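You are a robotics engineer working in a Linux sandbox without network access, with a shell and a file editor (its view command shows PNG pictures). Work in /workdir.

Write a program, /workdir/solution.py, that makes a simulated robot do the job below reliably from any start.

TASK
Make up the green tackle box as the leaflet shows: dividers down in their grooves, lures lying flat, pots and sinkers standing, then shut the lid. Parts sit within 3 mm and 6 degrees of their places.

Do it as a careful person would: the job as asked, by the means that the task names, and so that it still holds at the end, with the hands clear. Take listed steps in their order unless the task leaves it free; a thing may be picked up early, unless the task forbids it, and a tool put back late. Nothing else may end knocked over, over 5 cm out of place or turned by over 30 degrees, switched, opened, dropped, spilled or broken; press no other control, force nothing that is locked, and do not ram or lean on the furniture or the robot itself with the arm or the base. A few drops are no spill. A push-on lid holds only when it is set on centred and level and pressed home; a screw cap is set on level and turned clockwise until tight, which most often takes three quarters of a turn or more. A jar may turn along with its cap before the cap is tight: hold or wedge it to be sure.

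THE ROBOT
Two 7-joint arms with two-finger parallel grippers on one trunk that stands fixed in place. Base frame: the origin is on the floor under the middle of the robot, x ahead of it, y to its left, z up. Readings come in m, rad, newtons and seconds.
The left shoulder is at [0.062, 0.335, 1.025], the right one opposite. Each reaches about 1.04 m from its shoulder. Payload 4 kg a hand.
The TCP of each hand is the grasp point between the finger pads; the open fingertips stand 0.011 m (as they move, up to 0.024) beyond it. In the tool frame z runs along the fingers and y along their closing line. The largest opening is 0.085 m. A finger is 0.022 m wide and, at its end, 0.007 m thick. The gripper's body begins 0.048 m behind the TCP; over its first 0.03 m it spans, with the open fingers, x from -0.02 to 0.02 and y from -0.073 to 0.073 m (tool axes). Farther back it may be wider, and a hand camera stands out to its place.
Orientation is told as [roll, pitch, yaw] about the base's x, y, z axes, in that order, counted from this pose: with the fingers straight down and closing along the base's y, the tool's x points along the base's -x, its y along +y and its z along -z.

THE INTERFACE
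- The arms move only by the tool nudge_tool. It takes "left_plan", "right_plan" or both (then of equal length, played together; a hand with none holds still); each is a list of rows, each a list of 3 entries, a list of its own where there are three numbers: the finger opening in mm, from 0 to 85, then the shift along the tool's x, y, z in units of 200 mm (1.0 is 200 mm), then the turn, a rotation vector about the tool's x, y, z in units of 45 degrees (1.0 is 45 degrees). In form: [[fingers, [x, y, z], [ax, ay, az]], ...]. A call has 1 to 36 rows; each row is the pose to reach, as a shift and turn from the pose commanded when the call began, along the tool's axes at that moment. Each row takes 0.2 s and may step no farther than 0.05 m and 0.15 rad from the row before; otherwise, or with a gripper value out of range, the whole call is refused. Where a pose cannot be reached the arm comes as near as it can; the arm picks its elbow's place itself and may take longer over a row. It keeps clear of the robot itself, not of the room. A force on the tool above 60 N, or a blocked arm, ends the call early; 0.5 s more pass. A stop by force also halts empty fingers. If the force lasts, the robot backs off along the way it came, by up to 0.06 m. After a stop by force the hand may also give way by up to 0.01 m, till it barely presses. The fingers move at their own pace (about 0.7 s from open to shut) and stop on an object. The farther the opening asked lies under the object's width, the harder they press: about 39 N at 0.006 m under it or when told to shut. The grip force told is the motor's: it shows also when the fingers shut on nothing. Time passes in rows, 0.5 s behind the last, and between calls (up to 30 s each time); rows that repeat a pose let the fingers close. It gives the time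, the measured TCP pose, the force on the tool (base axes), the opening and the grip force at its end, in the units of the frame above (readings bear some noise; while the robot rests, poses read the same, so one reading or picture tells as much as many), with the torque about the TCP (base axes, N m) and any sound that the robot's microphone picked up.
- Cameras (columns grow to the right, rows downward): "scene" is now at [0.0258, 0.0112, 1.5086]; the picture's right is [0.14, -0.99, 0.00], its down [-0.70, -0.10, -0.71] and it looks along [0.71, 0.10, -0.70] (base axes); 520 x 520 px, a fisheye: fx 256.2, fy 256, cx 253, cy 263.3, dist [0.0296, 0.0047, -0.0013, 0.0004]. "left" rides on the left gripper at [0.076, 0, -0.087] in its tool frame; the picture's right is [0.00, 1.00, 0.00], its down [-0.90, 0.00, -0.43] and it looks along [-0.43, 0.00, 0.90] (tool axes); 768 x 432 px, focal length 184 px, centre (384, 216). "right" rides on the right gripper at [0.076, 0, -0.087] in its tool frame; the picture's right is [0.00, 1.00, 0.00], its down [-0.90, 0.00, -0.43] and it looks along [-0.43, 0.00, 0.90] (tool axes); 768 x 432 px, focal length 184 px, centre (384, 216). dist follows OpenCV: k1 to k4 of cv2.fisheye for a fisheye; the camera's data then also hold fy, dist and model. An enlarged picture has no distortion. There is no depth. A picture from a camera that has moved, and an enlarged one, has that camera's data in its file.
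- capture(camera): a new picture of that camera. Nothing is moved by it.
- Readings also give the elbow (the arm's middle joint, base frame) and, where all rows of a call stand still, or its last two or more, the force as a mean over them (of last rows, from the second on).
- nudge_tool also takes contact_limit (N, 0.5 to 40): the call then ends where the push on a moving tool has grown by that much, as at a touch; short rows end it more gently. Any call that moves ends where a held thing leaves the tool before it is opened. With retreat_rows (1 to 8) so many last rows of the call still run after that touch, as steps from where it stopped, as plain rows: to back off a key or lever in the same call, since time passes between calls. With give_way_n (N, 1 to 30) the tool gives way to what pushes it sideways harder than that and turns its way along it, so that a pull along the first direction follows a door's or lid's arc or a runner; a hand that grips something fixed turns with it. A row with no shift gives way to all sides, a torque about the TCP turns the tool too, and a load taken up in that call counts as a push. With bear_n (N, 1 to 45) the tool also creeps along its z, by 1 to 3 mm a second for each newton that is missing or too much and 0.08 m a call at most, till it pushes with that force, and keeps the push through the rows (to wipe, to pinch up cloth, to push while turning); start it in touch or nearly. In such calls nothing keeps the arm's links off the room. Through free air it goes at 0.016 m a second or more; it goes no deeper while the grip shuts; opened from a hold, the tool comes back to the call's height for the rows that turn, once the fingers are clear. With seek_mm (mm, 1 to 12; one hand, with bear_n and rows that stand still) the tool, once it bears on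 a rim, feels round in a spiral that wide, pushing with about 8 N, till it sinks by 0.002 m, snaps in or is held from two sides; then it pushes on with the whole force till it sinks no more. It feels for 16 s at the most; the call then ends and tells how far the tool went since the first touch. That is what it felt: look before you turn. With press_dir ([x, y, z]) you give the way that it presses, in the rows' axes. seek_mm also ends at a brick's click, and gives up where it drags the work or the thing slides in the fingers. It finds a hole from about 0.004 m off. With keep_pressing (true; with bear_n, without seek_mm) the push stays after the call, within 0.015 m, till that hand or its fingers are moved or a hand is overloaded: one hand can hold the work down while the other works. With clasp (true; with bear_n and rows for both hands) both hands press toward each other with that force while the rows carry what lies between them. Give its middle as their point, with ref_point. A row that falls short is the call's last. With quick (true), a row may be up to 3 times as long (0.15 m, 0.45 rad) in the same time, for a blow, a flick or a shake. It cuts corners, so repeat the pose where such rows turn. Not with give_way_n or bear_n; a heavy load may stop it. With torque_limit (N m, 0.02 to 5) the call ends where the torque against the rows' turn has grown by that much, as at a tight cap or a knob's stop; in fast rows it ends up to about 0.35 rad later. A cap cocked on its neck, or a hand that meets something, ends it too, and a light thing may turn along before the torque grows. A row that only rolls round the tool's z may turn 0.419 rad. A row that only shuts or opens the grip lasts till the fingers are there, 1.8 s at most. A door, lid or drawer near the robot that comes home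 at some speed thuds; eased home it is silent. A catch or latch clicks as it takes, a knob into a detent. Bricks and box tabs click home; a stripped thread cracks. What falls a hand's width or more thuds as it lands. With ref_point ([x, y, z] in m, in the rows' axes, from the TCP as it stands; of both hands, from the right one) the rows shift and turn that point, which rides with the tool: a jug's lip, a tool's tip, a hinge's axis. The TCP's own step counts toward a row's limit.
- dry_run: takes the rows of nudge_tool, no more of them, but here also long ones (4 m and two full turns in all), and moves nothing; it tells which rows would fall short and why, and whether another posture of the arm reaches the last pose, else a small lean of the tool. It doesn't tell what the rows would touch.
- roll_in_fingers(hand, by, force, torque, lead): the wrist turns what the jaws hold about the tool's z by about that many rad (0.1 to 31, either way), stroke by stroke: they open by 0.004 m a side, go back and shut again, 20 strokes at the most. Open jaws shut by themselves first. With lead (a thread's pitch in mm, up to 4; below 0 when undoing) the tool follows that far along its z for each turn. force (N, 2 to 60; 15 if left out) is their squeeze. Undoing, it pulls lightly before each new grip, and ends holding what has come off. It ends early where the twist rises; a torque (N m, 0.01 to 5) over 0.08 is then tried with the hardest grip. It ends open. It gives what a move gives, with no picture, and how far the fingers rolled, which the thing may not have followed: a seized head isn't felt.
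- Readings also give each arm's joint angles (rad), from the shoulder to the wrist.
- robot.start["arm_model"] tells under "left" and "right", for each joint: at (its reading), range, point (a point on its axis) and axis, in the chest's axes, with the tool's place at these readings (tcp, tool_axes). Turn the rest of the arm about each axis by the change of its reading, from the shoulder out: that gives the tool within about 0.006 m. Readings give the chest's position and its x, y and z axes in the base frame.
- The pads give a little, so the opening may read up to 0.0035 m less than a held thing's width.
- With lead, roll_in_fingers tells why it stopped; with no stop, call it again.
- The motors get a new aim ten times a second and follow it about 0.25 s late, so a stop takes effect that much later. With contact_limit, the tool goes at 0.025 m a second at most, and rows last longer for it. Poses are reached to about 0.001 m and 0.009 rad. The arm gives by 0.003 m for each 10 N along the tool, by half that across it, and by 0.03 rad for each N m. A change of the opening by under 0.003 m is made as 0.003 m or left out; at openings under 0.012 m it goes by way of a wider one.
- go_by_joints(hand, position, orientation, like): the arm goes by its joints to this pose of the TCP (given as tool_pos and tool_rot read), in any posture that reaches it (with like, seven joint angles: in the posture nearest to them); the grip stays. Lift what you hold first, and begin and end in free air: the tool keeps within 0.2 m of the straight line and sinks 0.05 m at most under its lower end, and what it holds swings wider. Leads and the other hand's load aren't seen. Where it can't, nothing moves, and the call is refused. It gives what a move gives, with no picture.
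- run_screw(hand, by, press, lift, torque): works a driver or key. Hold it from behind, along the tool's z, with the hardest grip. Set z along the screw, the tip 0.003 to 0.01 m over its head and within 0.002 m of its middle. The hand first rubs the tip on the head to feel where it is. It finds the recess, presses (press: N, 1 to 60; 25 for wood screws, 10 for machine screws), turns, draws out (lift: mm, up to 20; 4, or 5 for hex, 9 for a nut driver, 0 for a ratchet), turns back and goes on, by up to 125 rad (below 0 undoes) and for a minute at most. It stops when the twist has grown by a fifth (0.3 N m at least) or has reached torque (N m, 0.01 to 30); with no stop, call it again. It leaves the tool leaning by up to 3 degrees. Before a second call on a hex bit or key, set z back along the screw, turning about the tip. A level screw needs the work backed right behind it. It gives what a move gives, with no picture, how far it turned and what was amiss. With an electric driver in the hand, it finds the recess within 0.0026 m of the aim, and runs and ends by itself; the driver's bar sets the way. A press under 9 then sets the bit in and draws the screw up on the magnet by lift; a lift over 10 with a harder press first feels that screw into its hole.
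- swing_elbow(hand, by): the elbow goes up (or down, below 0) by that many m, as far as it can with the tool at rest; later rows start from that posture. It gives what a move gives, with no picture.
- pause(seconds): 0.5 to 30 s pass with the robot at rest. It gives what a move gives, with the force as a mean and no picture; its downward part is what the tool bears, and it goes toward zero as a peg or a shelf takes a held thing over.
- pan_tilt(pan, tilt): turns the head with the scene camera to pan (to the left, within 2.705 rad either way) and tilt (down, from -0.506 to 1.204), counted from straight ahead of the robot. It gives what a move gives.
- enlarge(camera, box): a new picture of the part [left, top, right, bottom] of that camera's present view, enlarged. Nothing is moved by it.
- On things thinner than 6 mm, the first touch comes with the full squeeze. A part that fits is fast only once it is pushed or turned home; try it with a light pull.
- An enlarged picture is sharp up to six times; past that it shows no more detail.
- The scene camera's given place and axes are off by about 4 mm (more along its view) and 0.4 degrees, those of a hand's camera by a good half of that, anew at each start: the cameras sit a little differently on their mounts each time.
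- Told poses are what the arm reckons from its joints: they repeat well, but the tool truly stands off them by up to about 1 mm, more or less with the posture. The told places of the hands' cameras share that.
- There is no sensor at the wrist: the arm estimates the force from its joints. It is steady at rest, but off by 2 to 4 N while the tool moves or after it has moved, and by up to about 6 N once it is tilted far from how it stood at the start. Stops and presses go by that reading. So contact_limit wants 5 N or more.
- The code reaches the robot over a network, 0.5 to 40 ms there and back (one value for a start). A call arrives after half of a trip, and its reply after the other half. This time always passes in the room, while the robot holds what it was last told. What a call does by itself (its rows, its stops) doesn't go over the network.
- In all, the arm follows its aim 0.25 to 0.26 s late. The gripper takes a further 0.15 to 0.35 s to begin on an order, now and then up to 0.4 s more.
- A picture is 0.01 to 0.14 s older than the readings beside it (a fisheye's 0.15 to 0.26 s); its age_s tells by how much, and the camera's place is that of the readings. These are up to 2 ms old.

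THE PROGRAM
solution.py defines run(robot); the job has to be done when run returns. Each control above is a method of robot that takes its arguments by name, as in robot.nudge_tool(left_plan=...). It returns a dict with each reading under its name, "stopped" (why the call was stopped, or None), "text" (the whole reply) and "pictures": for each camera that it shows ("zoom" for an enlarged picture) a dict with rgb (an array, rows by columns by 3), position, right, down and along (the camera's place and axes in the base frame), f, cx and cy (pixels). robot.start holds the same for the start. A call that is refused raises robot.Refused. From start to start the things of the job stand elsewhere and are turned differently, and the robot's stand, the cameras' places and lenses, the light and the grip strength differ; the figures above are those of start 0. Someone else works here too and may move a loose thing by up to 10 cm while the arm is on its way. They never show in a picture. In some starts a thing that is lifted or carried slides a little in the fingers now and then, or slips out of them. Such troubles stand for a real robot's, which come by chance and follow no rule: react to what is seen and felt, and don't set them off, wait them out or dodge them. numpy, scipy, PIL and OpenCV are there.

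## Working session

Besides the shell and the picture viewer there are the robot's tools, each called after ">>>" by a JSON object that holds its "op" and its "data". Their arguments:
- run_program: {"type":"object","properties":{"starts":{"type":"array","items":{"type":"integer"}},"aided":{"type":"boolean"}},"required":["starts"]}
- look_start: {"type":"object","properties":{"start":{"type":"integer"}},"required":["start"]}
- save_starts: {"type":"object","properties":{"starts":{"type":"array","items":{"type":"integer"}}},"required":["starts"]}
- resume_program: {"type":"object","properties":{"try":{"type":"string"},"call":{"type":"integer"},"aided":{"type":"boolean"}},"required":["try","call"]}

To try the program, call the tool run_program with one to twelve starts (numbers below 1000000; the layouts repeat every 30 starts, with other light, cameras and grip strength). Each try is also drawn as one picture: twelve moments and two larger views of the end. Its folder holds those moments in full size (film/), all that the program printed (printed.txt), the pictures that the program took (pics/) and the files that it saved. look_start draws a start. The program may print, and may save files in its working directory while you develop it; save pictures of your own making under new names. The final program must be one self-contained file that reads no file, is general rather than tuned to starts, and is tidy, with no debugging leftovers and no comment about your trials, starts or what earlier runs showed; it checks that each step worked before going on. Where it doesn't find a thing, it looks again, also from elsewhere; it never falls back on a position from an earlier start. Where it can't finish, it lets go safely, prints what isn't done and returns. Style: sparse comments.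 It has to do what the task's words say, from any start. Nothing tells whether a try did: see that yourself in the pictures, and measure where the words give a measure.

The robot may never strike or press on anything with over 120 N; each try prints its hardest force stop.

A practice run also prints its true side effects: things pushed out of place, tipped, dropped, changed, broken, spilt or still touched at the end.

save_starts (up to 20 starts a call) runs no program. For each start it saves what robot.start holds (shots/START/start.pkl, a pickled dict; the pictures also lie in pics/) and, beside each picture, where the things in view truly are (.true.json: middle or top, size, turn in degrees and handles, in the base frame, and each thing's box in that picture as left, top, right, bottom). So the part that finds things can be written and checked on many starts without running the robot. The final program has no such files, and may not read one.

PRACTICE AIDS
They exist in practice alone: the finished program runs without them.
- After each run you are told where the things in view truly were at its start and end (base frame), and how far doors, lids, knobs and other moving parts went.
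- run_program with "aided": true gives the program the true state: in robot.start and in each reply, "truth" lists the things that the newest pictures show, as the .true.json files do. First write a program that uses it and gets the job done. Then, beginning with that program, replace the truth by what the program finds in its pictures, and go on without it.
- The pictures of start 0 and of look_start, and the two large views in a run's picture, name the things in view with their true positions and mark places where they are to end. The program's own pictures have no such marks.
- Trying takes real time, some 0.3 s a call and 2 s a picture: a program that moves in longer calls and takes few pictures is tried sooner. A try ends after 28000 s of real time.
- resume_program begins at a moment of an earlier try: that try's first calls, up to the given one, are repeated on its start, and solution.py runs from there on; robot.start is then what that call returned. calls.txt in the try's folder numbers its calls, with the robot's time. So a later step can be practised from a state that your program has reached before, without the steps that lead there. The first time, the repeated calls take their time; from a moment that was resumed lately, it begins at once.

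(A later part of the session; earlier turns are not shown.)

```bash
cd /workdir; cat src/bb_things.py src/cc_find.py
```

```text
# ---------------------------------------------------------------- the things (sizes in mm)

# A shape is a list of convex pieces: points, and the mix of colours that drops across their outline.
ANY, BRIGHT, GREEN = np.zeros(3), np.ones(3) / 3, np.array([-0.5, 1.0, 0.0])
FLOOR, RIM, ROW, PITCH = 4.0, 34.0, 29.5, 24.0
HINGE = np.array([0, 62.5, 34.5]) * MM
LID_LENGTH, LID_STOP = 123.0, 125 * DEG
LURE_PROFILE = np.array([(0.1, -0.5), (0.6, -0.27), (0.92, -0.04), (1, 0.17), (0.88, 0.34), (0.56, 0.46), (0.14, 0.5)])


def corners(x, y, z):
    return grid(np.atleast_1d(x), np.atleast_1d(y), np.atleast_1d(z)) * MM


def lathe(profile):
    angle = np.arange(36) * 10 * DEG
    return np.vstack([np.stack([r * np.cos(angle), r * np.sin(angle), z + 0 * angle], 1) for r, z in profile]) * MM


def groove(number):
    return -120 + PITCH * number


WALLS = [((-123, 123), (-60.5, -57.5)), ((-123, 123), (57.5, 60.5)), ((-120, 120), (-1.5, 1.5)),
         ((-123, -120), (-57.5, 57.5)), ((120, 123), (-57.5, 57.5)), ((22.5, 25.5), (1.5, 57.5))]
BOX_SHAPE = [(corners(x, y, RIM), GREEN) for x, y in WALLS]
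BOX_BODY = np.array([block((-123, 123), (-60, 60), (0, FLOOR))] + [block(x, y, (0, RIM)) for x, y in WALLS]
                    + [block((groove(k) - 3.45, groove(k) + 3.45), y, (0, RIM))
                       for k in range(1, 10) for y in ((-57.5, -54.5), (-4.5, 4.5), (54.5, 57.5))])
BOX_OUTSIDE = block((-123, 123), (-61, 64), (0, RIM))
LID_FRAME = [((-123, -119), (-LID_LENGTH, -2)), ((119, 123), (-LID_LENGTH, -2)), ((-123, 123), (-LID_LENGTH, -119))]
LID_SHAPE = ([(corners(x, y, (-0.5, 2.5)), np.array([-1.0, 1.0, 0.0])) for x, y in LID_FRAME]
             + [(corners((-22, 22), (-132, -120), (-8, 3)), np.array([1.0, 0.0, -1.0]))])
LID_OPAQUE = np.array([block(x, y, (-0.5, 2.5)) for x, y in LID_FRAME] + [block((-22, 22), (-133, -118), (-9, 4))])
LID_BODY = np.array([block((-123, 123), (-60, 0), (-0.5, 3), 1), block((-122, 122), (1 - LID_LENGTH, -60), (-0.5, 3), 4),
                     block((-22, 22), (-133, -118), (-9, 4), 4)])
RACK_SLOTS = [pose((0.034 * (k - 2.5), 0, 6 * MM)) for k in range(6)]
RACK_SHAPE = [(corners((-98, 98), (-22, 22), (0, 16)), np.array([1.0, 0.0, -1.0]))]
RACK_BODY = np.array([block((-98, 98), (-22, 22), (0, 6))]
                     + [block(np.clip([x - 12, x + 12], -98, 98), (-22, 22), (0, 16)) for x in range(-102, 103, 34)])
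CARD_SIZE, CARD_LEAN = (420, 300), pose(rot=turn(Y * 29 * DEG))
CARD_SHAPE = [(apply(CARD_LEAN, corners(0, (-210, 210), (0, 300))), BRIGHT)]
CARD_BODY = np.vstack([placed(CARD_LEAN, block((0, 10), (-210, 210), (0, 300), 8)),
                       block((140, 200), (-210, 210), (0, 262), 8), block((70, 140), (-210, 210), (0, 125), 8)])


class Kind:
    """One sort of part. It stands on its origin; a lure's head is at +x, a divider is thin along x."""

    def __init__(self, name, form, shape, body, width, hue=None):
        self.name, self.form, self.shape, self.width, self.hue = name, form, shape, width, hue
        self.body = np.array(body)
        self.cloud = np.vstack([cloud for cloud, _ in shape])
        self.middle = (self.cloud.min(0) + self.cloud.max(0)) / 2
        self.height = self.cloud[:, 2].max()
        self.round = form in ("pot", "sinker")
        fall, axis = {"divider": (90, 1.25), "pot": (90, 14), "sinker": (101, 7.3), "lure": (0, 0)}[form]
        tipped = turn(Y * fall * DEG)
        self.fallen = pose(Z * axis * MM - tipped @ self.middle, tipped) if fall else None
        self.flip = pose(self.middle) @ pose(rot=turn(X * np.pi)) @ pose(-self.middle)
        self.rests = [(pose(), 0)] + [(self.fallen, 0.02)] * bool(fall) + [(self.flip, 0.05)] * (form == "pot")


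def divider():
    """Its two lower corners are cut, to lead it into the grooves."""
    tops = [corners((-1.25, 1.25), y, 29.5) for y in (-27.5, 27.5)]
    cuts = [np.vstack([corners((-1.25, 1.25), s * 25.2, 0), corners((-1.25, 1.25), s * 27.5, 2.3)]) for s in (-1, 1)]
    shape = [(np.vstack(tops), BRIGHT), (np.vstack(tops + cuts), ANY)] + [(piece, ANY) for piece in tops + cuts]
    return Kind("divider", "divider", shape, [block((-1.25, 1.25), (-27.5, 27.5), (0.5, 29.5))], 2.5, (25, 65))


def lure(name, length, width, height, cue, hue):
    cloud = lathe(LURE_PROFILE)[:, [2, 0, 1]] * [length + 1.5, width / 2, height / 2] + Z * (height / 2 - 0.2) * MM
    body = [block((-length / 2, 0), (-0.42 * width, 0.42 * width), (1, height - 1)),
            block((0, length / 2), (-width / 2, width / 2), (0.5, height))]
    return Kind(name, "lure", [(cloud, np.array(cue))], body, width, hue)


def pot(name, cue, hue):
    shape = [(lathe([(14, 19), (14, 25), (13.3, 26)]), np.array(cue)), (lathe([(12.6, 0), (13, 1), (13.2, 19), (14, 25)]), ANY)]
    body = [placed(T, block((-13.3, 13.3), (-7.4, 7.4), (0.5, 26)))[0] for T in spun(pose(), 120)]
    return Kind(name, "pot", shape, body, 28, hue)


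DIVIDER = divider()
SINKER = Kind("sinker", "sinker",
              [(lathe([(8, 0), (8, 7), (7.6, 11), (6.6, 16), (5.4, 19.5), (4.1, 22)]), ANY), (lathe([(4.1, 22)]), BRIGHT)],
              [block((-r, r), (-r, r), (0.5, top)) for r, top in ((7, 17), (4.6, 22.5), (2.4, 27))], 14)
POPPER = lure("white popper", 78, 22, 17, (1, 0, 0), None)
CRANK = lure("orange crank", 54, 24, 17, (0.8, 0, -0.5), (12, 64))
MINNOW = lure("green minnow", 78, 20, 16, (0, 0.8, -0.5), (58, 120))
RED = pot("red bead pot", (1, -1, 0), (-20, 14))
YELLOW = pot("yellow shot pot", (0.5, 0.5, -1), (42, 68))
BLUE = pot("blue swivel pot", (-1, 0, 1), (195, 240))
KINDS = (DIVIDER, POPPER, CRANK, MINNOW, RED, YELLOW, BLUE, SINKER)

# The leaflet: kind, row (+1 at the hinge) and the groove number at the part's middle.
LEAFLET = [(DIVIDER, 1, 4), (DIVIDER, 1, 8), (DIVIDER, 1, 9), (DIVIDER, -1, 1), (DIVIDER, -1, 3), (DIVIDER, -1, 6),
           (CRANK, -1, 4.5), (POPPER, -1, 8), (MINNOW, 1, 2),
           (YELLOW, 1, 5), (BLUE, 1, 7), (RED, -1, 2), (SINKER, 1, 8.5), (SINKER, 1, 9.53), (SINKER, -1, 0.47)]
STAGES = (range(6), range(6, 9), range(9, 15))


class Thing:
    """A part and its pose. It is sure once a hand's camera has seen it there.

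    A lure may be rolled off its flat (None until that is known), or flipped: not showing its upper side.
    """

    def __init__(self, kind, T, quality=0.0, sure=False):
        self.kind, self.T, self.quality, self.sure = kind, T, quality, sure
        self.rolled, self.flipped = None, False

    @property
    def place(self):
        return apply(self.T, self.kind.middle)

    @property
    def tilt(self):
        return np.arccos(np.clip(self.T[2, 2], -1, 1))

    @property
    def upright(self):
        return self.tilt < 2 * DEG

    @property
    def fit(self):
        """Whether it can go into its seat the way up it is."""
        return self.upright and not self.flipped

    def around(self, margin):
        """The corners of a box that holds it with a margin."""
        return apply(self.T, grid(*zip(self.kind.cloud.min(0) - margin, self.kind.cloud.max(0) + margin)))


def lid_pose(box, angle):
    return box @ pose(HINGE, turn(-X * angle))


# ---------------------------------------------------------------- finding things

def patches(mask, least, most):
    """Middle, long axis' heading and cells of each patch whose area lies between so many square mm."""
    labels, _ = ndimage.label(mask)
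    found = []
    for number, window in enumerate(ndimage.find_objects(labels), 1):
        cells = np.argwhere(labels[window] == number) + [window[0].start, window[1].start]
        if least <= len(cells) * (Map.STEP / MM) ** 2 <= most:
            axis = np.linalg.eigh(np.cov(cells.T))[1][:, 1]
            found.append((cells.mean(0), np.arctan2(axis[1], axis[0]), cells))
    return found


def tidied(mask, close=0, opened=0):
    """The mask with gaps closed, then thin parts removed; sizes in mm."""
    mask = mask.astype(np.uint8)
    for operation, size in ((cv2.MORPH_CLOSE, close), (cv2.MORPH_OPEN, opened)):
        size = 2 * int(size * MM / Map.STEP / 2) + 1
        mask = cv2.morphologyEx(mask, operation, cv2.getStructuringElement(cv2.MORPH_ELLIPSE, (size, size)))
    return mask > 0


class Colours:
    """Lightness, chroma and hue of a picture, told against the table's own grey."""

    def __init__(self, colours, window=25):
        self.light = colours.mean(2)
        red, yellow = colours[..., 0] - colours[..., 1:].mean(2), 0.866 * (colours[..., 1] - colours[..., 2])
        self.chroma, self.hue = np.hypot(red, yellow), np.arctan2(yellow, red) / DEG
        small = np.clip(128 + 100 * self.light[::2, ::2], 0, 255).astype(np.uint8)
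        self.local = self.light - (cv2.resize(cv2.medianBlur(small, window), self.light.shape[::-1]) - 128.0) / 100

    def coloured(self, low, high, least):
        return ((self.hue - low) % 360 < high - low) & (self.chroma > least)

    def evidence(self, kind):
        if kind is SINKER:
            return (self.local < -0.13) & (self.chroma < 0.25)
        if kind is POPPER:
            return (self.local > 0.2) & (self.chroma < 0.14) & (self.light > 0.25) | self.coloured(*RED.hue, 0.3)
        if kind is DIVIDER:
            return self.coloured(*kind.hue, 0.1) & (self.chroma < 0.45) & (self.light > 0.1)
        return self.coloured(*kind.hue, 0.2 if kind.round else 0.3)


class Scan(Map, Colours):
    """A map of the table top, on which what has been found is covered."""

    def __init__(self, views):
        Map.__init__(self, views, TABLE, (0.12, -0.76), (1.0, 0.70))
        self.views, self.eye, self.free = views, views[0].eye, self.seen.copy()
        middle = self.seen & (np.abs(self.points[..., 0] - 0.52) < 0.13) & (np.abs(self.points[..., 1] + 0.05) < 0.45)
        Colours.__init__(self, self.log - np.median(self.log[middle], axis=0))

    def shadow(self, points, grow=0):
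        """The cells that a convex body hides from the camera."""
        drop = np.maximum(self.eye[2] - points[:, 2:], 0.02)
        cells = self.index(self.eye + (points - self.eye) * (self.eye[2] - self.z) / drop)
        ring = cv2.convexHull(np.rint(cells[:, ::-1]).astype(np.int32))
        mask = cv2.fillConvexPoly(np.zeros(self.seen.shape, np.uint8), ring, 1)
        return cv2.polylines(mask, [ring], True, 1, 1 + int(2 * grow * MM / self.STEP)) > 0

    def cover(self, blocks, grow):
        for b in blocks:
            self.free &= ~self.shadow(ends(b), grow)

    def lifted(self, index, height):
        """The place of something that high which shows at this cell."""
        place = self.place(index)
        return place + (self.eye[:2] - place) * height / (self.eye[2] - self.z)

    def best_view(self, place):
        return min(self.views, key=lambda v: np.abs(v.project(place) / v.rgb.shape[1::-1] - 0.5).max())

    def sights(self, T, shape):
        return [(self.best_view(T[:3, 3]), shape)]

    def table_edges(self):
        """The x of the table's front edge and the y of the wall at its left."""
        light = cv2.GaussianBlur(self.light, (0, 0), 1)
        (i0, j0), (i1, j1) = self.index([[0.47, -0.45], [0.62, 0.42]]).astype(int)
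        ahead = np.quantile(light[4:i0, j0:j1] - light[:i0 - 4, j0:j1], 0.3, axis=1)
        beside = np.quantile(light[i0:i1, j1:], 0.3, axis=0)
        front = np.flatnonzero(ahead > 0.45 * ahead.max()).max(initial=0)
        wall = np.append(np.flatnonzero(beside > 0.2), len(beside))[0]
        return self.place((front + 2, j1 + wall))

    def cards(self):
        """Poses of the two leaflets that stand on the table, each at the middle of its foot."""
        light = cv2.GaussianBlur(self.light, (0, 0), 1)
        behind = np.roll(light, -3, 0)
        plain = (self.chroma < 0.14) & (light < 0.25) & (np.abs(self.local) < 0.25)
        foot = np.clip((behind - np.roll(light, 2, 0) - 0.03) / 0.1, 0, 1) * (behind > 0.03)
        foot *= np.roll(ndimage.uniform_filter1d(plain.astype(np.float32), 16, axis=0), 12, 0) ** 2
        foot = np.where(self.seen, ndimage.maximum_filter1d(foot, 3, axis=0) * self.free, 0.3).astype(np.float32)
        foot[:int(self.index([0.55, 0])[0])] = 0
        width, slopes, scores = int(CARD_SIZE[0] * MM / self.STEP), np.arange(-0.24, 0.24, 0.008), []
        window = np.concatenate([np.full(40, -0.25 / 40), np.full(width, 1 / width), np.full(40, -0.25 / 40)])
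        for slope in slopes:
            lean = np.float32([[1, 0, 0], [slope, 1, -slope * foot.shape[1] / 2]])
            level = cv2.warpAffine(foot, lean, foot.shape[::-1], flags=cv2.INTER_LINEAR | cv2.WARP_INVERSE_MAP)
            scores.append(cv2.filter2D(level, -1, window[None], borderType=cv2.BORDER_CONSTANT)[::2, ::4])
        scores, found = np.array(scores), []
        while len(found) < 2 and scores.max() > 0.25:
            k, row, column = np.array(np.unravel_index(scores.argmax(), scores.shape)) * [1, 2, 4]
            scores[:, :, max(0, (column - width) // 4):(column + width) // 4] = 0
            T = flat_pose(*self.place((row + slopes[k] * (column - foot.shape[1] / 2), column)), -np.arctan(slopes[k]))
            found.append(fit(T, [(view, CARD_SHAPE) for view in self.views],
                             shifts(6 * MM, X) + shifts(40 * MM, T[:3, 1]) + turns(1.5 * DEG, Z))[0])
        return found

    def box(self, before):
        """Pose and lid angle of the box, looked for also where it was before; None for both if it isn't seen."""
        green, guesses, found = self.coloured(100, 150, 0.11) & self.free, [] if before is None else [before], []
        for gaps in (12, 36):
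            for _, _, cells in patches(tidied(green, gaps, 30), 15000, 80000):
                middle, sides, angle = cv2.minAreaRect(cells.astype(np.float32))
                guesses += [flat_pose(*self.lifted(middle, 17 * MM), (angle + 90 * quarter) * DEG)
                            for quarter in ((0, 2) if sides[0] > sides[1] else (1, 3))]
        for T in guesses:
            T, quality = fit(T, [(view, BOX_SHAPE) for view in self.views], shifts(22 * MM, X, Y) + turns(9 * DEG, Z))
            opened, seen = find_lid(T, self.views, np.array([3, 95, 107, 119, 131, 143]) * DEG)
            stayed = before is not None and apart(T, before)[1] < 1
            found.append((quality + seen + 0.2 * stayed * (quality + seen > 0.6), T, opened))
        quality, T, opened = max(found, key=lambda f: f[0], default=(0, None, None))
        return (T, opened) if quality > 0.6 else (None, None)

    def rack(self):
        """The rack's pose, or None."""
        wood = tidied(self.coloured(5, 65, 0.15) & self.free, 12, 16)
        found = [(None, 0.3)]
        for middle, heading, cells in patches(wood, 4000, 20000):
            T = flat_pose(*self.lifted(middle, 12 * MM), heading)
            found.append(fit(T, self.sights(T, RACK_SHAPE), shifts(25 * MM, T[:3, 0]) + shifts(12 * MM, T[:3, 1])
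                             + turns(8 * DEG, Z)))
        return max(found, key=lambda f: f[1])[0]

    def things(self, kind, count, doubts=()):
        """The likeliest things of a kind; each is then covered, so that it isn't found twice."""
        marked = self.evidence(kind) & self.free
        least, most, opened = {"divider": (600, 2600, 9), "lure": (200, 2600, 5), "pot": (50, 1300, 2.5),
                               "sinker": (50, 900, 5)}[kind.form]
        found = []
        for middle, heading, cells in patches(tidied(marked, 5, opened), least, most) if count else ():
            poses = [] if kind is DIVIDER else [flat_pose(*self.lifted(middle, kind.height * 0.6), heading + a)
                                                 for a in ((0,) if kind.round else (0, np.pi))]
            if kind.fallen is not None:
                poses += [flat_pose(*self.lifted(middle, kind.width / 2 * MM), heading + a * DEG) @ kind.fallen
                          for a in (range(0, 360, 90) if kind.round else (90,))]
            tried = []
            for T in poses:
                thing = Thing(kind, T)
                thing.T, thing.quality = refit(thing, [self.best_view(thing.place)], 12 * MM, 25 * DEG)
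                inside = self.shadow(apply(thing.T, kind.shape[0][0]))
                overlap = (marked & inside).sum() / max((inside & self.free).sum(), 0.4 * inside.sum(), len(cells))
                thing.quality *= min(1, 0.35 + overlap) * (1 if thing.upright or not kind.round else 0.85)
                tried.append(thing)
            found.append(max(tried, key=lambda thing: thing.quality))
        kept = []
        for thing in sorted(found, key=lambda thing: -thing.quality):
            others = [other.place for other in kept] + [other.place for other in doubts if other.kind is kind]
            if len(kept) < count and thing.quality > 0.25 and all(np.linalg.norm(thing.place - p) > 0.02 for p in others):
                kept.append(thing)
                self.free &= ~self.shadow(apply(thing.T, kind.cloud), 5)
        return kept


def refit(thing, views, reach, spin, blockers=(), rise=0):
    """Fits a thing that rests on something level; where that fits badly, from starts all round as well."""
    kind, T = thing.kind, thing.T
    across = unit(T[:3, 1] * [1, 1, 0] + 1e-6 * Y)
    sights = [(view, kind.shape) for view in views]

    def attempt(T, along):
        moves = shifts(along, np.cross(across, Z)) + shifts(min(reach, 0.01), across) + (shifts(rise, Z) if rise else [])
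        return fit(T, sights, moves + ([] if kind.round and thing.upright else turns(spin, Z)), blockers)

    found = [attempt(T, min(reach, 0.01))]
    if reach > 0.015 and found[0][1] < 0.72:
        found += [attempt(shifted(T, way * distance), 7 * MM) for distance, step in ((0.5 * reach, 60), (0.9 * reach, 36))
                  for way in spun(pose(), step)[:, :3, 0]]
    T, quality = max(found, key=lambda f: f[1])
    if kind.form == "lure" and reach > 0.015 and quality < 0.72:
        found += [attempt(start, 0.028) for start in spun(T, 180)]
    return max(found, key=lambda f: f[1])


def share_in_view(thing, views, blockers):
    seen, whole = (sum(len(outline(thing.T, thing.kind.shape, view, b)[0]) for view in views) for b in (blockers, ()))
    return seen / max(whole, 1)


def find_roll(lure, view):
    """How far a lure is rolled about its length, told by its eye; None if the eye doesn't show."""
    kind, rolls = lure.kind, np.arange(-70, 70, 0.5) * DEG
    eye = lathe([(0.5, 0), (2.05, 0)]) + [0.355 * np.ptp(kind.cloud[:, 0]), 0.7 * MM, 0.54 * kind.height]
    eyes = eye + np.outer(np.arange(-4.5, 4.6, 0.25), X)[:, None] * MM
    pixels = view.project(apply(lure.T, eyes @ turn(-np.outer(rolls, X))[:, None] + kind.middle))
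    colours = view.sample(pixels.reshape(-1, len(eye), 2)) @ np.float32([0.6, 0.6, -0.2])
    pupil, ring = colours[:, :36], colours[:, 36:]
    score = (ring.mean(1) - ring.std(1) - pupil.mean(1) - pupil.std(1)).reshape(len(rolls), -1).max(1)
    weight = np.maximum(score - 0.75 * score.max(), 0) * (np.abs(rolls - rolls[score.argmax()]) < 8 * DEG)
    return np.average(rolls, weights=weight) if score.max() > 0.2 else None


def shows_eye(lure, view):
    roll = find_roll(lure, view)
    return roll is not None and abs(roll) < 50 * DEG


def speckles(lure, view, screens):
    """The fine pattern on a lure's upper side, laid out flat; zero where it is hidden or glares."""
    along, angle = np.meshgrid(np.linspace(-0.3, 0.22, 120), np.linspace(-1, 1, 80))
    radius = np.interp(along, *LURE_PROFILE.T[::-1]) / 2
    points = np.dstack([along, radius * np.sin(angle), radius * np.cos(angle)]) * np.ptp(lure.kind.cloud, axis=0)
    points = apply(lure.T, points + lure.kind.middle)
    light = view.sample(view.project(points)).mean(2)
    fine = np.clip(cv2.GaussianBlur(light, (0, 0), 0.8) - cv2.GaussianBlur(light, (0, 0), 3), -0.03, 0.03)
    blocked = hidden(view.eye, points.reshape(-1, 3), np.vstack([view.blockers, screens])).reshape(light.shape)
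    edges = cv2.GaussianBlur(fine, (0, 0), 2.5) > 0.016
    return fine * ~ndimage.binary_dilation(blocked | edges | (light > np.log(261)), iterations=4)


def likeness(known, pattern):
    """How well two patterns match; NaN if either shows too little."""
    part = known[18:-18, 8:-8]
    enough = min(np.mean(a != 0) for a in (part, pattern)) > 0.4
    return cv2.matchTemplate(pattern, part, cv2.TM_CCORR_NORMED).max() if enough else np.nan


def find_lid(box, views, angles):
    """The lid's angle, and the share of its outline and of its tab seen there."""
    def shown(angle):
        T, whole = fit(lid_pose(box, angle), [(view, LID_SHAPE) for view in views], turns(7 * DEG, box[:3, 0]) + shifts(MM, X, Y))
        tab = fit(T, [(view, LID_SHAPE[3:]) for view in views], shifts(2 * MM, X, Y))[1]
        return T, 0.7 * whole + 0.3 * tab - 0.13 * (angle < 20 * DEG)  # the box's rim alone passes for a shut lid's frame

    T, quality = max(map(shown, angles), key=lambda f: f[1])
    local = inverse(box) @ T
    angle = np.arctan2(local[1, 2], local[1, 1])
    return LID_STOP if abs(angle - LID_STOP) < 4 * DEG else angle, quality
```

```bash
cd /workdir; cat src/cd_stray.py src/c_see.py
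```

```text
# ---------------------------------------------------------------- finding what has fallen

class Sight:
    """A hand's view at half size, with the depth of everything that is known to be in it."""

    def __init__(self, view, world):
        self.view, self.log, self.marks = view, view.log[::2, ::2], []
        size = self.log.shape[:2]
        pixels = grid(*map(np.arange, size))[:, ::-1].reshape(size + (2,)) * 2
        self.rays = np.dstack([(pixels - view.centre) / view.f, np.ones(size)]) @ view.camera[:3, :3].T
        lid = lid_pose(world.box, world.lid)
        table, box, rack = map(self.render, (world.floors()[:1], placed(world.box, BOX_BODY), world.rack_body()))
        covers = [placed(thing.T, thing.kind.body) for thing in world.things()] + [view.blockers, placed(lid, LID_OPAQUE)]
        cover = ndimage.minimum_filter(self.render(np.vstack(covers + [placed(card, CARD_BODY[0]) for card in world.cards])), 5)
        self.depth = np.min([table, box, rack, cover], axis=0)
        self.covered = cover <= self.depth
        self.in_box, self.on_rack = box < 9, ndimage.binary_dilation(rack < 9, iterations=2)
        self.veiled = self.render(placed(lid, LID_BODY)) < self.depth
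        self.bare = ~(self.covered | self.in_box | self.on_rack | self.veiled)

    def render(self, blocks):
        depth = np.full(self.rays.shape[:2], 9, np.float32)
        for b in blocks:
            pixels = np.clip(self.view.project(ends(b)) / 2, 0, 1000).astype(int)
            window = np.s_[pixels[:, 1].min():pixels[:, 1].max() + 2, pixels[:, 0].min():pixels[:, 0].max() + 2]
            rays = self.rays[window]
            depth[window] = np.minimum(depth[window], depths(self.view.eye, rays.reshape(-1, 3), b[None]).reshape(rays.shape[:2]))
        return depth

    def evidence(self, kind, grey):
        """One mask for each of the kind's patterns."""
        c, wide = Colours(self.log - grey, int(self.view.f / 22) * 2 + 1), int(self.view.f / 130) + 1
        green = c.chroma * np.cos((c.hue - 150) * DEG)
        dull = green < (0.4 * np.median(green[self.in_box]) if self.in_box.any() else 0)
        metal = (ndimage.binary_erosion(self.in_box) & dull
                 | ~ndimage.binary_dilation(self.in_box, iterations=2 * wide) & (np.abs(c.local) > 0.15)) & (c.chroma < 0.13)
        tan = c.coloured(38, 80, 0.1) & (c.chroma < 0.55)
        if kind is SINKER:
            brass = c.coloured(0, 65, 0.14)
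            large = ndimage.binary_dilation(ndimage.binary_erosion(brass, iterations=wide), iterations=2 * wide)
            return [metal, ndimage.binary_dilation(brass & ~large)]
        if kind is DIVIDER:
            return [tan]
        if kind is POPPER:
            return [(c.light > 0.2) & (c.local > 0.08) & (c.chroma < 0.16), ndimage.binary_fill_holes(c.coloured(*RED.hue, 0.25))]
        vivid = ndimage.binary_fill_holes(c.coloured(*kind.hue, np.where(self.veiled, 0.15, 0.3 if kind.round else 0.45)))
        return [vivid] + {RED: [c.coloured(60, 110, 0.1) & (c.local > 0.15)], YELLOW: [metal], BLUE: [tan]}.get(kind, [])

    def mark(self, kind, grey):
        """Maps how much each pixel speaks for a kind, or against it. Glare tells nothing."""
        doubtful = self.covered | self.on_rack & (kind in (CRANK, YELLOW))
        glare = self.log.min(2) > np.log(180)
        for marked in map(ndimage.binary_closing, self.evidence(kind, grey)):
            inward = ndimage.distance_transform_edt(marked) - ndimage.distance_transform_edt(~marked)
            marks = np.clip(0.2 + inward * 200 / self.view.f, glare - 1.0, np.where(doubtful, 0.1, 1))
            self.marks.append(marks.astype(np.float32))

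    def votes(self, points, pattern=0):
        """The marks at points (sets, points, 3), and which of the points nothing known hides."""
        pixels = (self.view.project(points) / 2).astype(np.float32)
        depth = cv2.remap(self.depth, pixels, None, cv2.INTER_NEAREST)
        seen = ((points - self.view.eye) @ self.view.camera[:3, 2] < depth + MM) & (depth > 0)
        return cv2.remap(self.marks[pattern], pixels, None, cv2.INTER_LINEAR), seen


@functools.cache
def skin(kind, count=200):
    """Points spread evenly over a part, their normals, and the area of each in square mm."""
    hull, random = ConvexHull(kind.cloud), np.random.default_rng(0)
    triangles = kind.cloud[hull.simplices]
    areas = np.linalg.norm(np.cross(*(triangles[:, 1:] - triangles[:, :1]).transpose(1, 0, 2)), axis=1)
    chosen = random.choice(len(areas), 30 * count, p=areas / areas.sum())
    points, normals = (random.dirichlet([1, 1, 1], len(chosen))[:, None] @ triangles[chosen])[:, 0], hull.equations[chosen, :3]
    raised, spread, gaps = points + 3 * MM * normals, [], np.full(len(points), np.inf)
    for _ in range(count):
        spread.append(gaps.argmax())
        gaps = np.minimum(gaps, np.linalg.norm(raised - raised[spread[-1]], axis=1))
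    return points[spread], normals[spread], hull.area / MM ** 2 / count


def patterns(kind):
    """The pieces of skin that show each of a part's colours."""
    points, normals, area = skin(kind)
    x, _, z = points.T / MM
    groups = [(x < 20, 1), (x > 22, 1)] if kind is POPPER else [(z > 19, 1), (z < 19, 0.3)] if kind.form == "pot" else [(z > -1, 1)]
    ring = (np.tile(25 * MM * Z, (6, 1)), np.vstack([np.eye(3), -np.eye(3)]), 25)
    return [(points[group], normals[group], area * weight) for group, weight in groups] + [ring] * (kind is SINKER)


def support(kind, poses, sights, fixed):
    """The area by which the pictures speak for each pose, and its share of all that would show.

    A pose that floats or sticks in something counts less. A sinker's sides mirror the box, and don't count.
    """
    total, whole, turned = 0, 1, poses[:, :3, :3].transpose(0, 2, 1)
    for number, (points, normals, area) in enumerate(patterns(kind)):
        points, normals = points @ turned + poses[:, None, :3, 3], normals @ turned
        for sight in sights:
            marks, seen = sight.votes(points, number)
            toward = unit(sight.view.eye - poses[:, :3, 3])[..., None]
            shown = area * seen * np.maximum(normals @ toward, 0)[..., 0]
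            if kind is SINKER and not number:
                shown *= (normals @ (toward + Z[:, None]))[..., 0] > 1.2
            total, whole = total + (marks * shown).sum(1), whole + shown.sum(1)
    gaps = outside(skin(kind)[0][:60] @ turned + poses[:, None, :3, 3], fixed).min(2, initial=0.03) / MM
    total -= whole * (0.03 * np.maximum(-gaps - 0.5, 0).sum(1).clip(0, 25) + 0.04 * np.maximum(gaps.min(1) - 3, 0))
    return total / len(sights), total / whole


def climb(kind, poses, sights, fixed, free, random):
    """The best supported pose near any of the poses; unless it is free, it only moves on the level."""
    for size in (7, 4.5, 3, 2, 1.3, 0.8):
        best = poses[np.argsort(-support(kind, poses, sights, fixed)[0])[:16]]
        poses = best[random.integers(len(best), size=400)] @ pose(kind.middle)
        steps = size * MM * random.normal(size=(400, 6)) * random.uniform(size=(400, 1)) * [1, 1, free, free, free, 1]
        poses[:, :3, :3] = turn(steps[:, 3:] / np.linalg.norm(kind.cloud[0] - kind.middle)) @ poses[:, :3, :3]
        poses[:, :3, 3] += steps[:, :3]
        poses = np.vstack([best, poses @ pose(-kind.middle)])
    return poses[support(kind, poses, sights, fixed)[0].argmax()]


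def clumps(sights, place, reach):
    """Groups of points round a place at which the pictures agree on one of the colours; the largest of each."""
    axes = [np.arange(-reach, reach, 3 * MM)] * 2 + [np.arange(2, 62, 3) * MM]
    points = (grid(*axes) + [*place[:2], TABLE]).reshape(len(axes[0]), -1, 3)
    for pattern, most in zip(range(len(sights[0].marks)), (4, 2)):
        votes = np.array([marks * seen for marks, seen in (sight.votes(points, pattern) for sight in sights)])
        agreed = (votes > 0.5).sum(0) - (votes < -0.5).sum(0) >= 2
        labels = ndimage.label(agreed.reshape([len(axis) for axis in axes]), np.ones((3, 3, 3)))[0].reshape(agreed.shape)
        sizes = np.bincount(labels[agreed], minlength=1)
        yield from (points[labels == label] for label in np.argsort(-sizes)[:most] if sizes[label] >= 4)


def scattered(kind, clump, rest, floor, random):
    """Many poses in a clump: at rest on the floor, or, with no rest given, lying anyhow."""
    spots = clump[random.integers(len(clump), size=1500)] + random.normal(size=(1500, 3)) * 5 * MM
    poses = np.tile(np.eye(4), (len(spots), 1, 1))
    if rest is None:
        poses[:, :3, :3], poses[:, :3, 3] = Rotation.random(len(spots), random).as_matrix(), spots
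        return poses @ pose(-kind.middle)
    poses[:, :3, :3], poses[:, :3, 3] = turn(np.outer(random.uniform(0, 7, len(spots)), Z)), spots * [1, 1, 0] + floor * Z
    return poses @ rest


def polish(kind, T, views, screens):
    """Fits the outline of a thing that lies anyhow, from a pose that is nearly right."""
    axes = T[:3, {"divider": [0, 1, 2], "lure": [1, 2]}.get(kind.form, [0, 1])].T
    swings = [np.concatenate([np.cross(axis, -T[:3, :3] @ kind.middle), axis]) * 6 * DEG for axis in axes]
    return fit(T, [(view, kind.shape) for view in views], shifts(2 * MM, X, Y, Z) + swings, screens)


def readings(kind, clump, sights, world):
    """The ways in which a part may lie in a clump, each with the price of believing it."""
    middle, random = clump.mean(0), np.random.default_rng(0)
    views, screens, floor = [sight.view for sight in sights], [world.screens()], world.floor_under(middle)
    fixed = np.vstack([world.floors(), world.parts()])
    fixed = fixed[outside(middle, fixed) < (0.03 if kind.round else 0.06)]
    for rest, price in kind.rests + [(None, 0.1 if kind is DIVIDER else 0.17)]:
        free = rest is None
        T = climb(kind, scattered(kind, clump, rest, floor, random), sights, fixed, free, random)
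        trials = [T] if support(kind, T[None], sights, fixed)[1] > 0.1 else []
        if trials and kind is not DIVIDER and (kind.form == "lure" or abs(T[2, 2]) < 0.9):
            length, centre = T[:3, 2 if kind.round else 0], pose(apply(T, kind.middle))
            about = pose(rot=turn(np.pi * (unit(Z - length * length[2]) if free else Z)))
            trials.append(climb(kind, (centre @ about @ inverse(centre) @ T)[None], sights, fixed, free, random))
        for T in trials:
            T, quality = polish(kind, T, views, screens) if free else refit(Thing(kind, T), views, 2.5 * MM, 8 * DEG, screens)
            area, share = np.ravel(support(kind, T[None], sights, fixed))
            thing = Thing(kind, levelled(kind, T), quality, True)
            needless = free and kind is not DIVIDER and any(
                abs(thing.place[2] - floor - other.place[2]) < 4.5 * MM and abs(thing.tilt - other.tilt) < 16 * DEG
                for other in (Thing(kind, rest) for rest, _ in kind.rests))
            if quality > 0.42 and share > 0.12 and area > (35 if kind.round else 110):
                yield thing, area, price + 0.2 * needless - 0.4 * share


def levelled(kind, T):
    """A lure's outline hardly tells its roll, so it is taken to lie as flat as it can."""
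    rolls = [turn(X * a * DEG) for a in range(0, 360, 3)] * (kind.form == "lure")
    return max([T] + [T @ pose(kind.middle, R) @ pose(-kind.middle) for R in rolls], key=lambda T: T[2, 2])


def righted(divider, views, screens):
    """A divider's pose or the flipped one: whichever has the cut corners where the pictures show them."""
    def shown(T):
        T, _ = fit(T, [(view, DIVIDER.shape) for view in views], shifts(MM, X, Y, Z) + turns(2 * DEG, X, Y, Z), screens)
        return fit(T, [(view, DIVIDER.shape[2:]) for view in views], shifts(0.02 * MM, X), screens)[1]

    return max(divider.T, divider.T @ DIVIDER.flip, key=shown)


def standing_sinkers(views, place, reach, world):
    """Sinkers that stand in their cells. There they mirror the walls, and only their outline tells."""
    screens = [world.screens()]
    for seat in (world.seat(slot) for slot in world.due() if LEAFLET[slot][0] is SINKER):
        starts = [Thing(SINKER, shifted(seat, y * MM * seat[:3, 1])) for y in range(-18, 19, 6)]
        fits = [refit(start, views, 4 * MM, 0, screens) for start in starts if np.linalg.norm(start.place - place) < reach]
        sinker = Thing(SINKER, *max(fits, key=lambda f: f[1], default=(seat, 0)), sure=True)
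        if sinker.quality > 0.57 and share_in_view(sinker, views, screens) > 0.15 and all(
                np.linalg.norm(other.place - sinker.place) > 0.01 for other in world.things()):
            yield sinker


def locate(kind, views, place, reach, world):
    """The parts of a kind that may lie near a place, in whatever way they have fallen; the likeliest first."""
    if standing := list(standing_sinkers(views, place, reach, world)) if kind is SINKER else []:
        return sorted(standing, key=lambda thing: -thing.quality)
    sights, found = [Sight(view, world) for view in views], []
    grey = np.median(np.vstack([sight.log[sight.bare] for sight in sights] + [sights[0].log[0]]), axis=0)
    for sight in sights:
        sight.mark(kind, grey)
    for clump in clumps(sights, place, reach):
        found += readings(kind, clump, sights, world)

    def belief(thing, area, price):
        return thing.quality - price + 0.6 * area / max(a for other, a, _ in found if np.linalg.norm(other.place - thing.place) < 0.03)

    return [thing for thing, _, _ in sorted(found, key=lambda f: -belief(*f))]


# ---------------------------------------------------------------- pictures

class View:
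    """A picture without distortion, and the camera that took it."""

    def __init__(self, picture, camera=None, blockers=()):
        self.rgb, self.blockers = picture["rgb"], np.reshape(blockers, (-1, 16))
        self.f, self.centre = picture["f"], np.array([picture["cx"], picture["cy"]]) - 0.5
        if camera is None:
            camera = pose(picture["position"], np.array([picture[k] for k in ("right", "down", "along")]).T)
        self.camera = camera
        self.log = cv2.GaussianBlur(np.log(self.rgb.astype(np.float32) + 12), (0, 0), 0.8)

    @property
    def eye(self):
        return self.camera[:3, 3]

    def project(self, points):
        local = (points - self.eye) @ self.camera[:3, :3]
        return self.centre + self.f * local[..., :2] / np.maximum(local[..., 2:], 1e-3)

    def inside(self, pixels, border=2):
        return ((pixels > border) & (pixels < np.array(self.rgb.shape[1::-1]) - 1 - border)).all(-1)

    def sample(self, pixels):
        return cv2.remap(self.log, pixels.astype(np.float32), None, cv2.INTER_LINEAR,
                         borderMode=cv2.BORDER_REPLICATE)


class Map:
    """Pictures laid out flat on a level plane, in logarithmic colours; rows run along x."""

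    STEP = 1.25 * MM

    def __init__(self, views, z, low=(0.12, -0.62), high=(1.0, 0.70)):
        self.low, self.z = np.array(low), z
        xs, ys = (np.arange(a, b, self.STEP) for a, b in zip(low, high))
        self.points = grid(xs, ys, [z]).reshape(len(xs), len(ys), 3)
        self.log = np.zeros(self.points.shape, np.float32)
        total = np.zeros(self.points.shape[:2], np.float32)
        for view in views:
            pixels = view.project(self.points)
            edge = np.minimum(pixels, np.array(view.rgb.shape[1::-1]) - 1 - pixels).min(2)
            weight = np.clip(edge / 30, 0, 1) ** 2
            self.log += view.sample(pixels) * weight[..., None]
            total += weight
        self.seen = total > 0.005
        self.log /= np.maximum(total, 1e-6)[..., None]

    def place(self, index):
        return self.low + np.asarray(index) * self.STEP

    def index(self, place):
        return (np.asarray(place)[..., :2] - self.low) / self.STEP


def outline(T, shape, view, blockers=(), spacing=5.0):
    """Visible points on the outlines of a shape's convex pieces, their outward normals and cues."""
    found = []
    for cloud, cue in shape:
        points = apply(T, cloud)
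        pixels = view.project(points)
        ring = cv2.convexHull(pixels.astype(np.float32), returnPoints=False)[:, 0]
        ring = np.append(ring, ring[0])
        sides = np.diff(pixels[ring], axis=0)
        length = np.concatenate([[0], np.cumsum(np.linalg.norm(sides, axis=1))])
        count = int(np.clip(length[-1] / spacing, 16, 120))
        at = np.interp((np.arange(count) + 0.5) / count * length[-1], length, np.arange(len(ring)))
        k, part = np.minimum(at.astype(int), len(sides) - 1), at[:, None] % 1
        found.append(np.hstack([points[ring[k]] * (1 - part) + points[ring[k + 1]] * part,
                                unit(sides[k, ::-1] * [1, -1]), np.tile(cue, (count, 1))]))
    found = np.vstack(found)
    found = found[view.inside(view.project(found[:, :3]))]
    own = [placed(T, DIVIDER.body)] if shape is DIVIDER.shape else []
    found = found[~hidden(view.eye, found[:, :3], np.vstack([view.blockers, *blockers, *own]))]
    return found[:, :3], found[:, 3:5], found[:, 5:]


def edge_profiles(T, sights, moves, blockers, span):
    """Edge strength across the outline, and how far each move carries each outline point (pixels)."""
    parts = []
    for view, shape in sights:
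        points, normals, cues = outline(T, shape, view, blockers)
        pixels = view.project(points)
        steps = moves[:, None, :3] + np.cross(moves[:, None, 3:], points - T[:3, 3])
        J = ((view.project(points + 1e-3 * steps) - pixels) * normals).sum(2).T * 1e3
        parts.append((view, pixels, normals, cues, J))
    J = np.vstack([part[4] for part in parts])
    if len(J) < 8:
        return None, None
    half = int(min(np.linalg.norm(J, axis=1).max() * span * 1.3, 150)) + 6
    across = np.arange(-half - 1, half + 2)
    strengths = []
    for view, pixels, normals, cues, _ in parts:
        if len(pixels):
            colours = view.sample(pixels[:, None] + normals[:, None] * across[:, None])
            drop = colours[:, :-2] - colours[:, 2:]
            strengths.append(np.where(cues.any(1)[:, None], (drop * cues[:, None]).sum(2), np.abs(drop).mean(2)))
    return np.vstack(strengths), J


def fit(T, sights, moves, blockers=()):
    """Moves T, within about one of each of the moves, until each (view, shape) of sights agrees.

    A move is a shift and a turn about T's origin. Returns the pose and the share of its outline seen.
    """
    moves, random = np.array(moves, float), np.random.default_rng(0)
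    total = np.zeros(len(moves))
    for span in (1.0, 0.25, 0, 0, 0):
        strength, J = edge_profiles(T, sights, moves, blockers, span)
        if strength is None:
            return T, 0.0
        half, rows = strength.shape[1] // 2, np.arange(len(J))
        crest = strength >= ndimage.maximum_filter1d(strength, 3)
        score = np.maximum(strength - 0.015, 0) * crest
        score = score / (score + 0.04)
        if span:
            best, radius = np.zeros((1, len(moves))), span
            pace = np.median(np.linalg.norm(J, axis=1))
            while radius == span or radius * pace > 1.5:
                near = ndimage.maximum_filter1d(score, 2 * int(max(1, radius * pace / 7)) + 1)
                tries = best[random.integers(len(best), size=1500)]
                tries += radius * random.uniform(-1, 1, tries.shape)
                lines = best[0] + np.kron(np.eye(len(moves)), np.linspace(-span, span, 61)[:, None])
                tries = np.vstack([best, tries, lines])
                columns = np.clip(np.rint(tries @ J.T).astype(int) + half, 0, 2 * half)
                value = near[rows, columns].mean(1) - 0.01 * ((total + tries) ** 2).sum(1)
                best, radius = tries[np.argsort(-value)[:12]], radius / 2.5
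            step = best[0]
        else:
            at = half - 3 + np.argmax(score[:, half - 3:half + 4] * np.hanning(13)[3:10], axis=1)
            before, here, after = (strength[rows, at + k] for k in (-1, 0, 1))
            miss = at - half + np.clip((after - before) / np.maximum(4 * here - 2 * before - 2 * after, 1e-6), -0.5, 0.5)
            weight = score[rows, at] / (1 + (miss / 1.2) ** 2)
            step = np.linalg.solve((J.T * weight) @ J + 4 * np.eye(len(moves)), (J.T * weight) @ miss - 4 * total)
        total += step
        twist = step @ moves
        T = pose(T[:3, 3] + twist[:3], turn(twist[3:]) @ T[:3, :3])
    return T, float((score[rows, at] / (1 + (miss / 2.5) ** 4)).mean())


def shifts(size, *directions):
    return [np.concatenate([d * size, np.zeros(3)]) for d in directions]


def turns(size, *axes):
    return [np.concatenate([np.zeros(3), a * size]) for a in axes]
```

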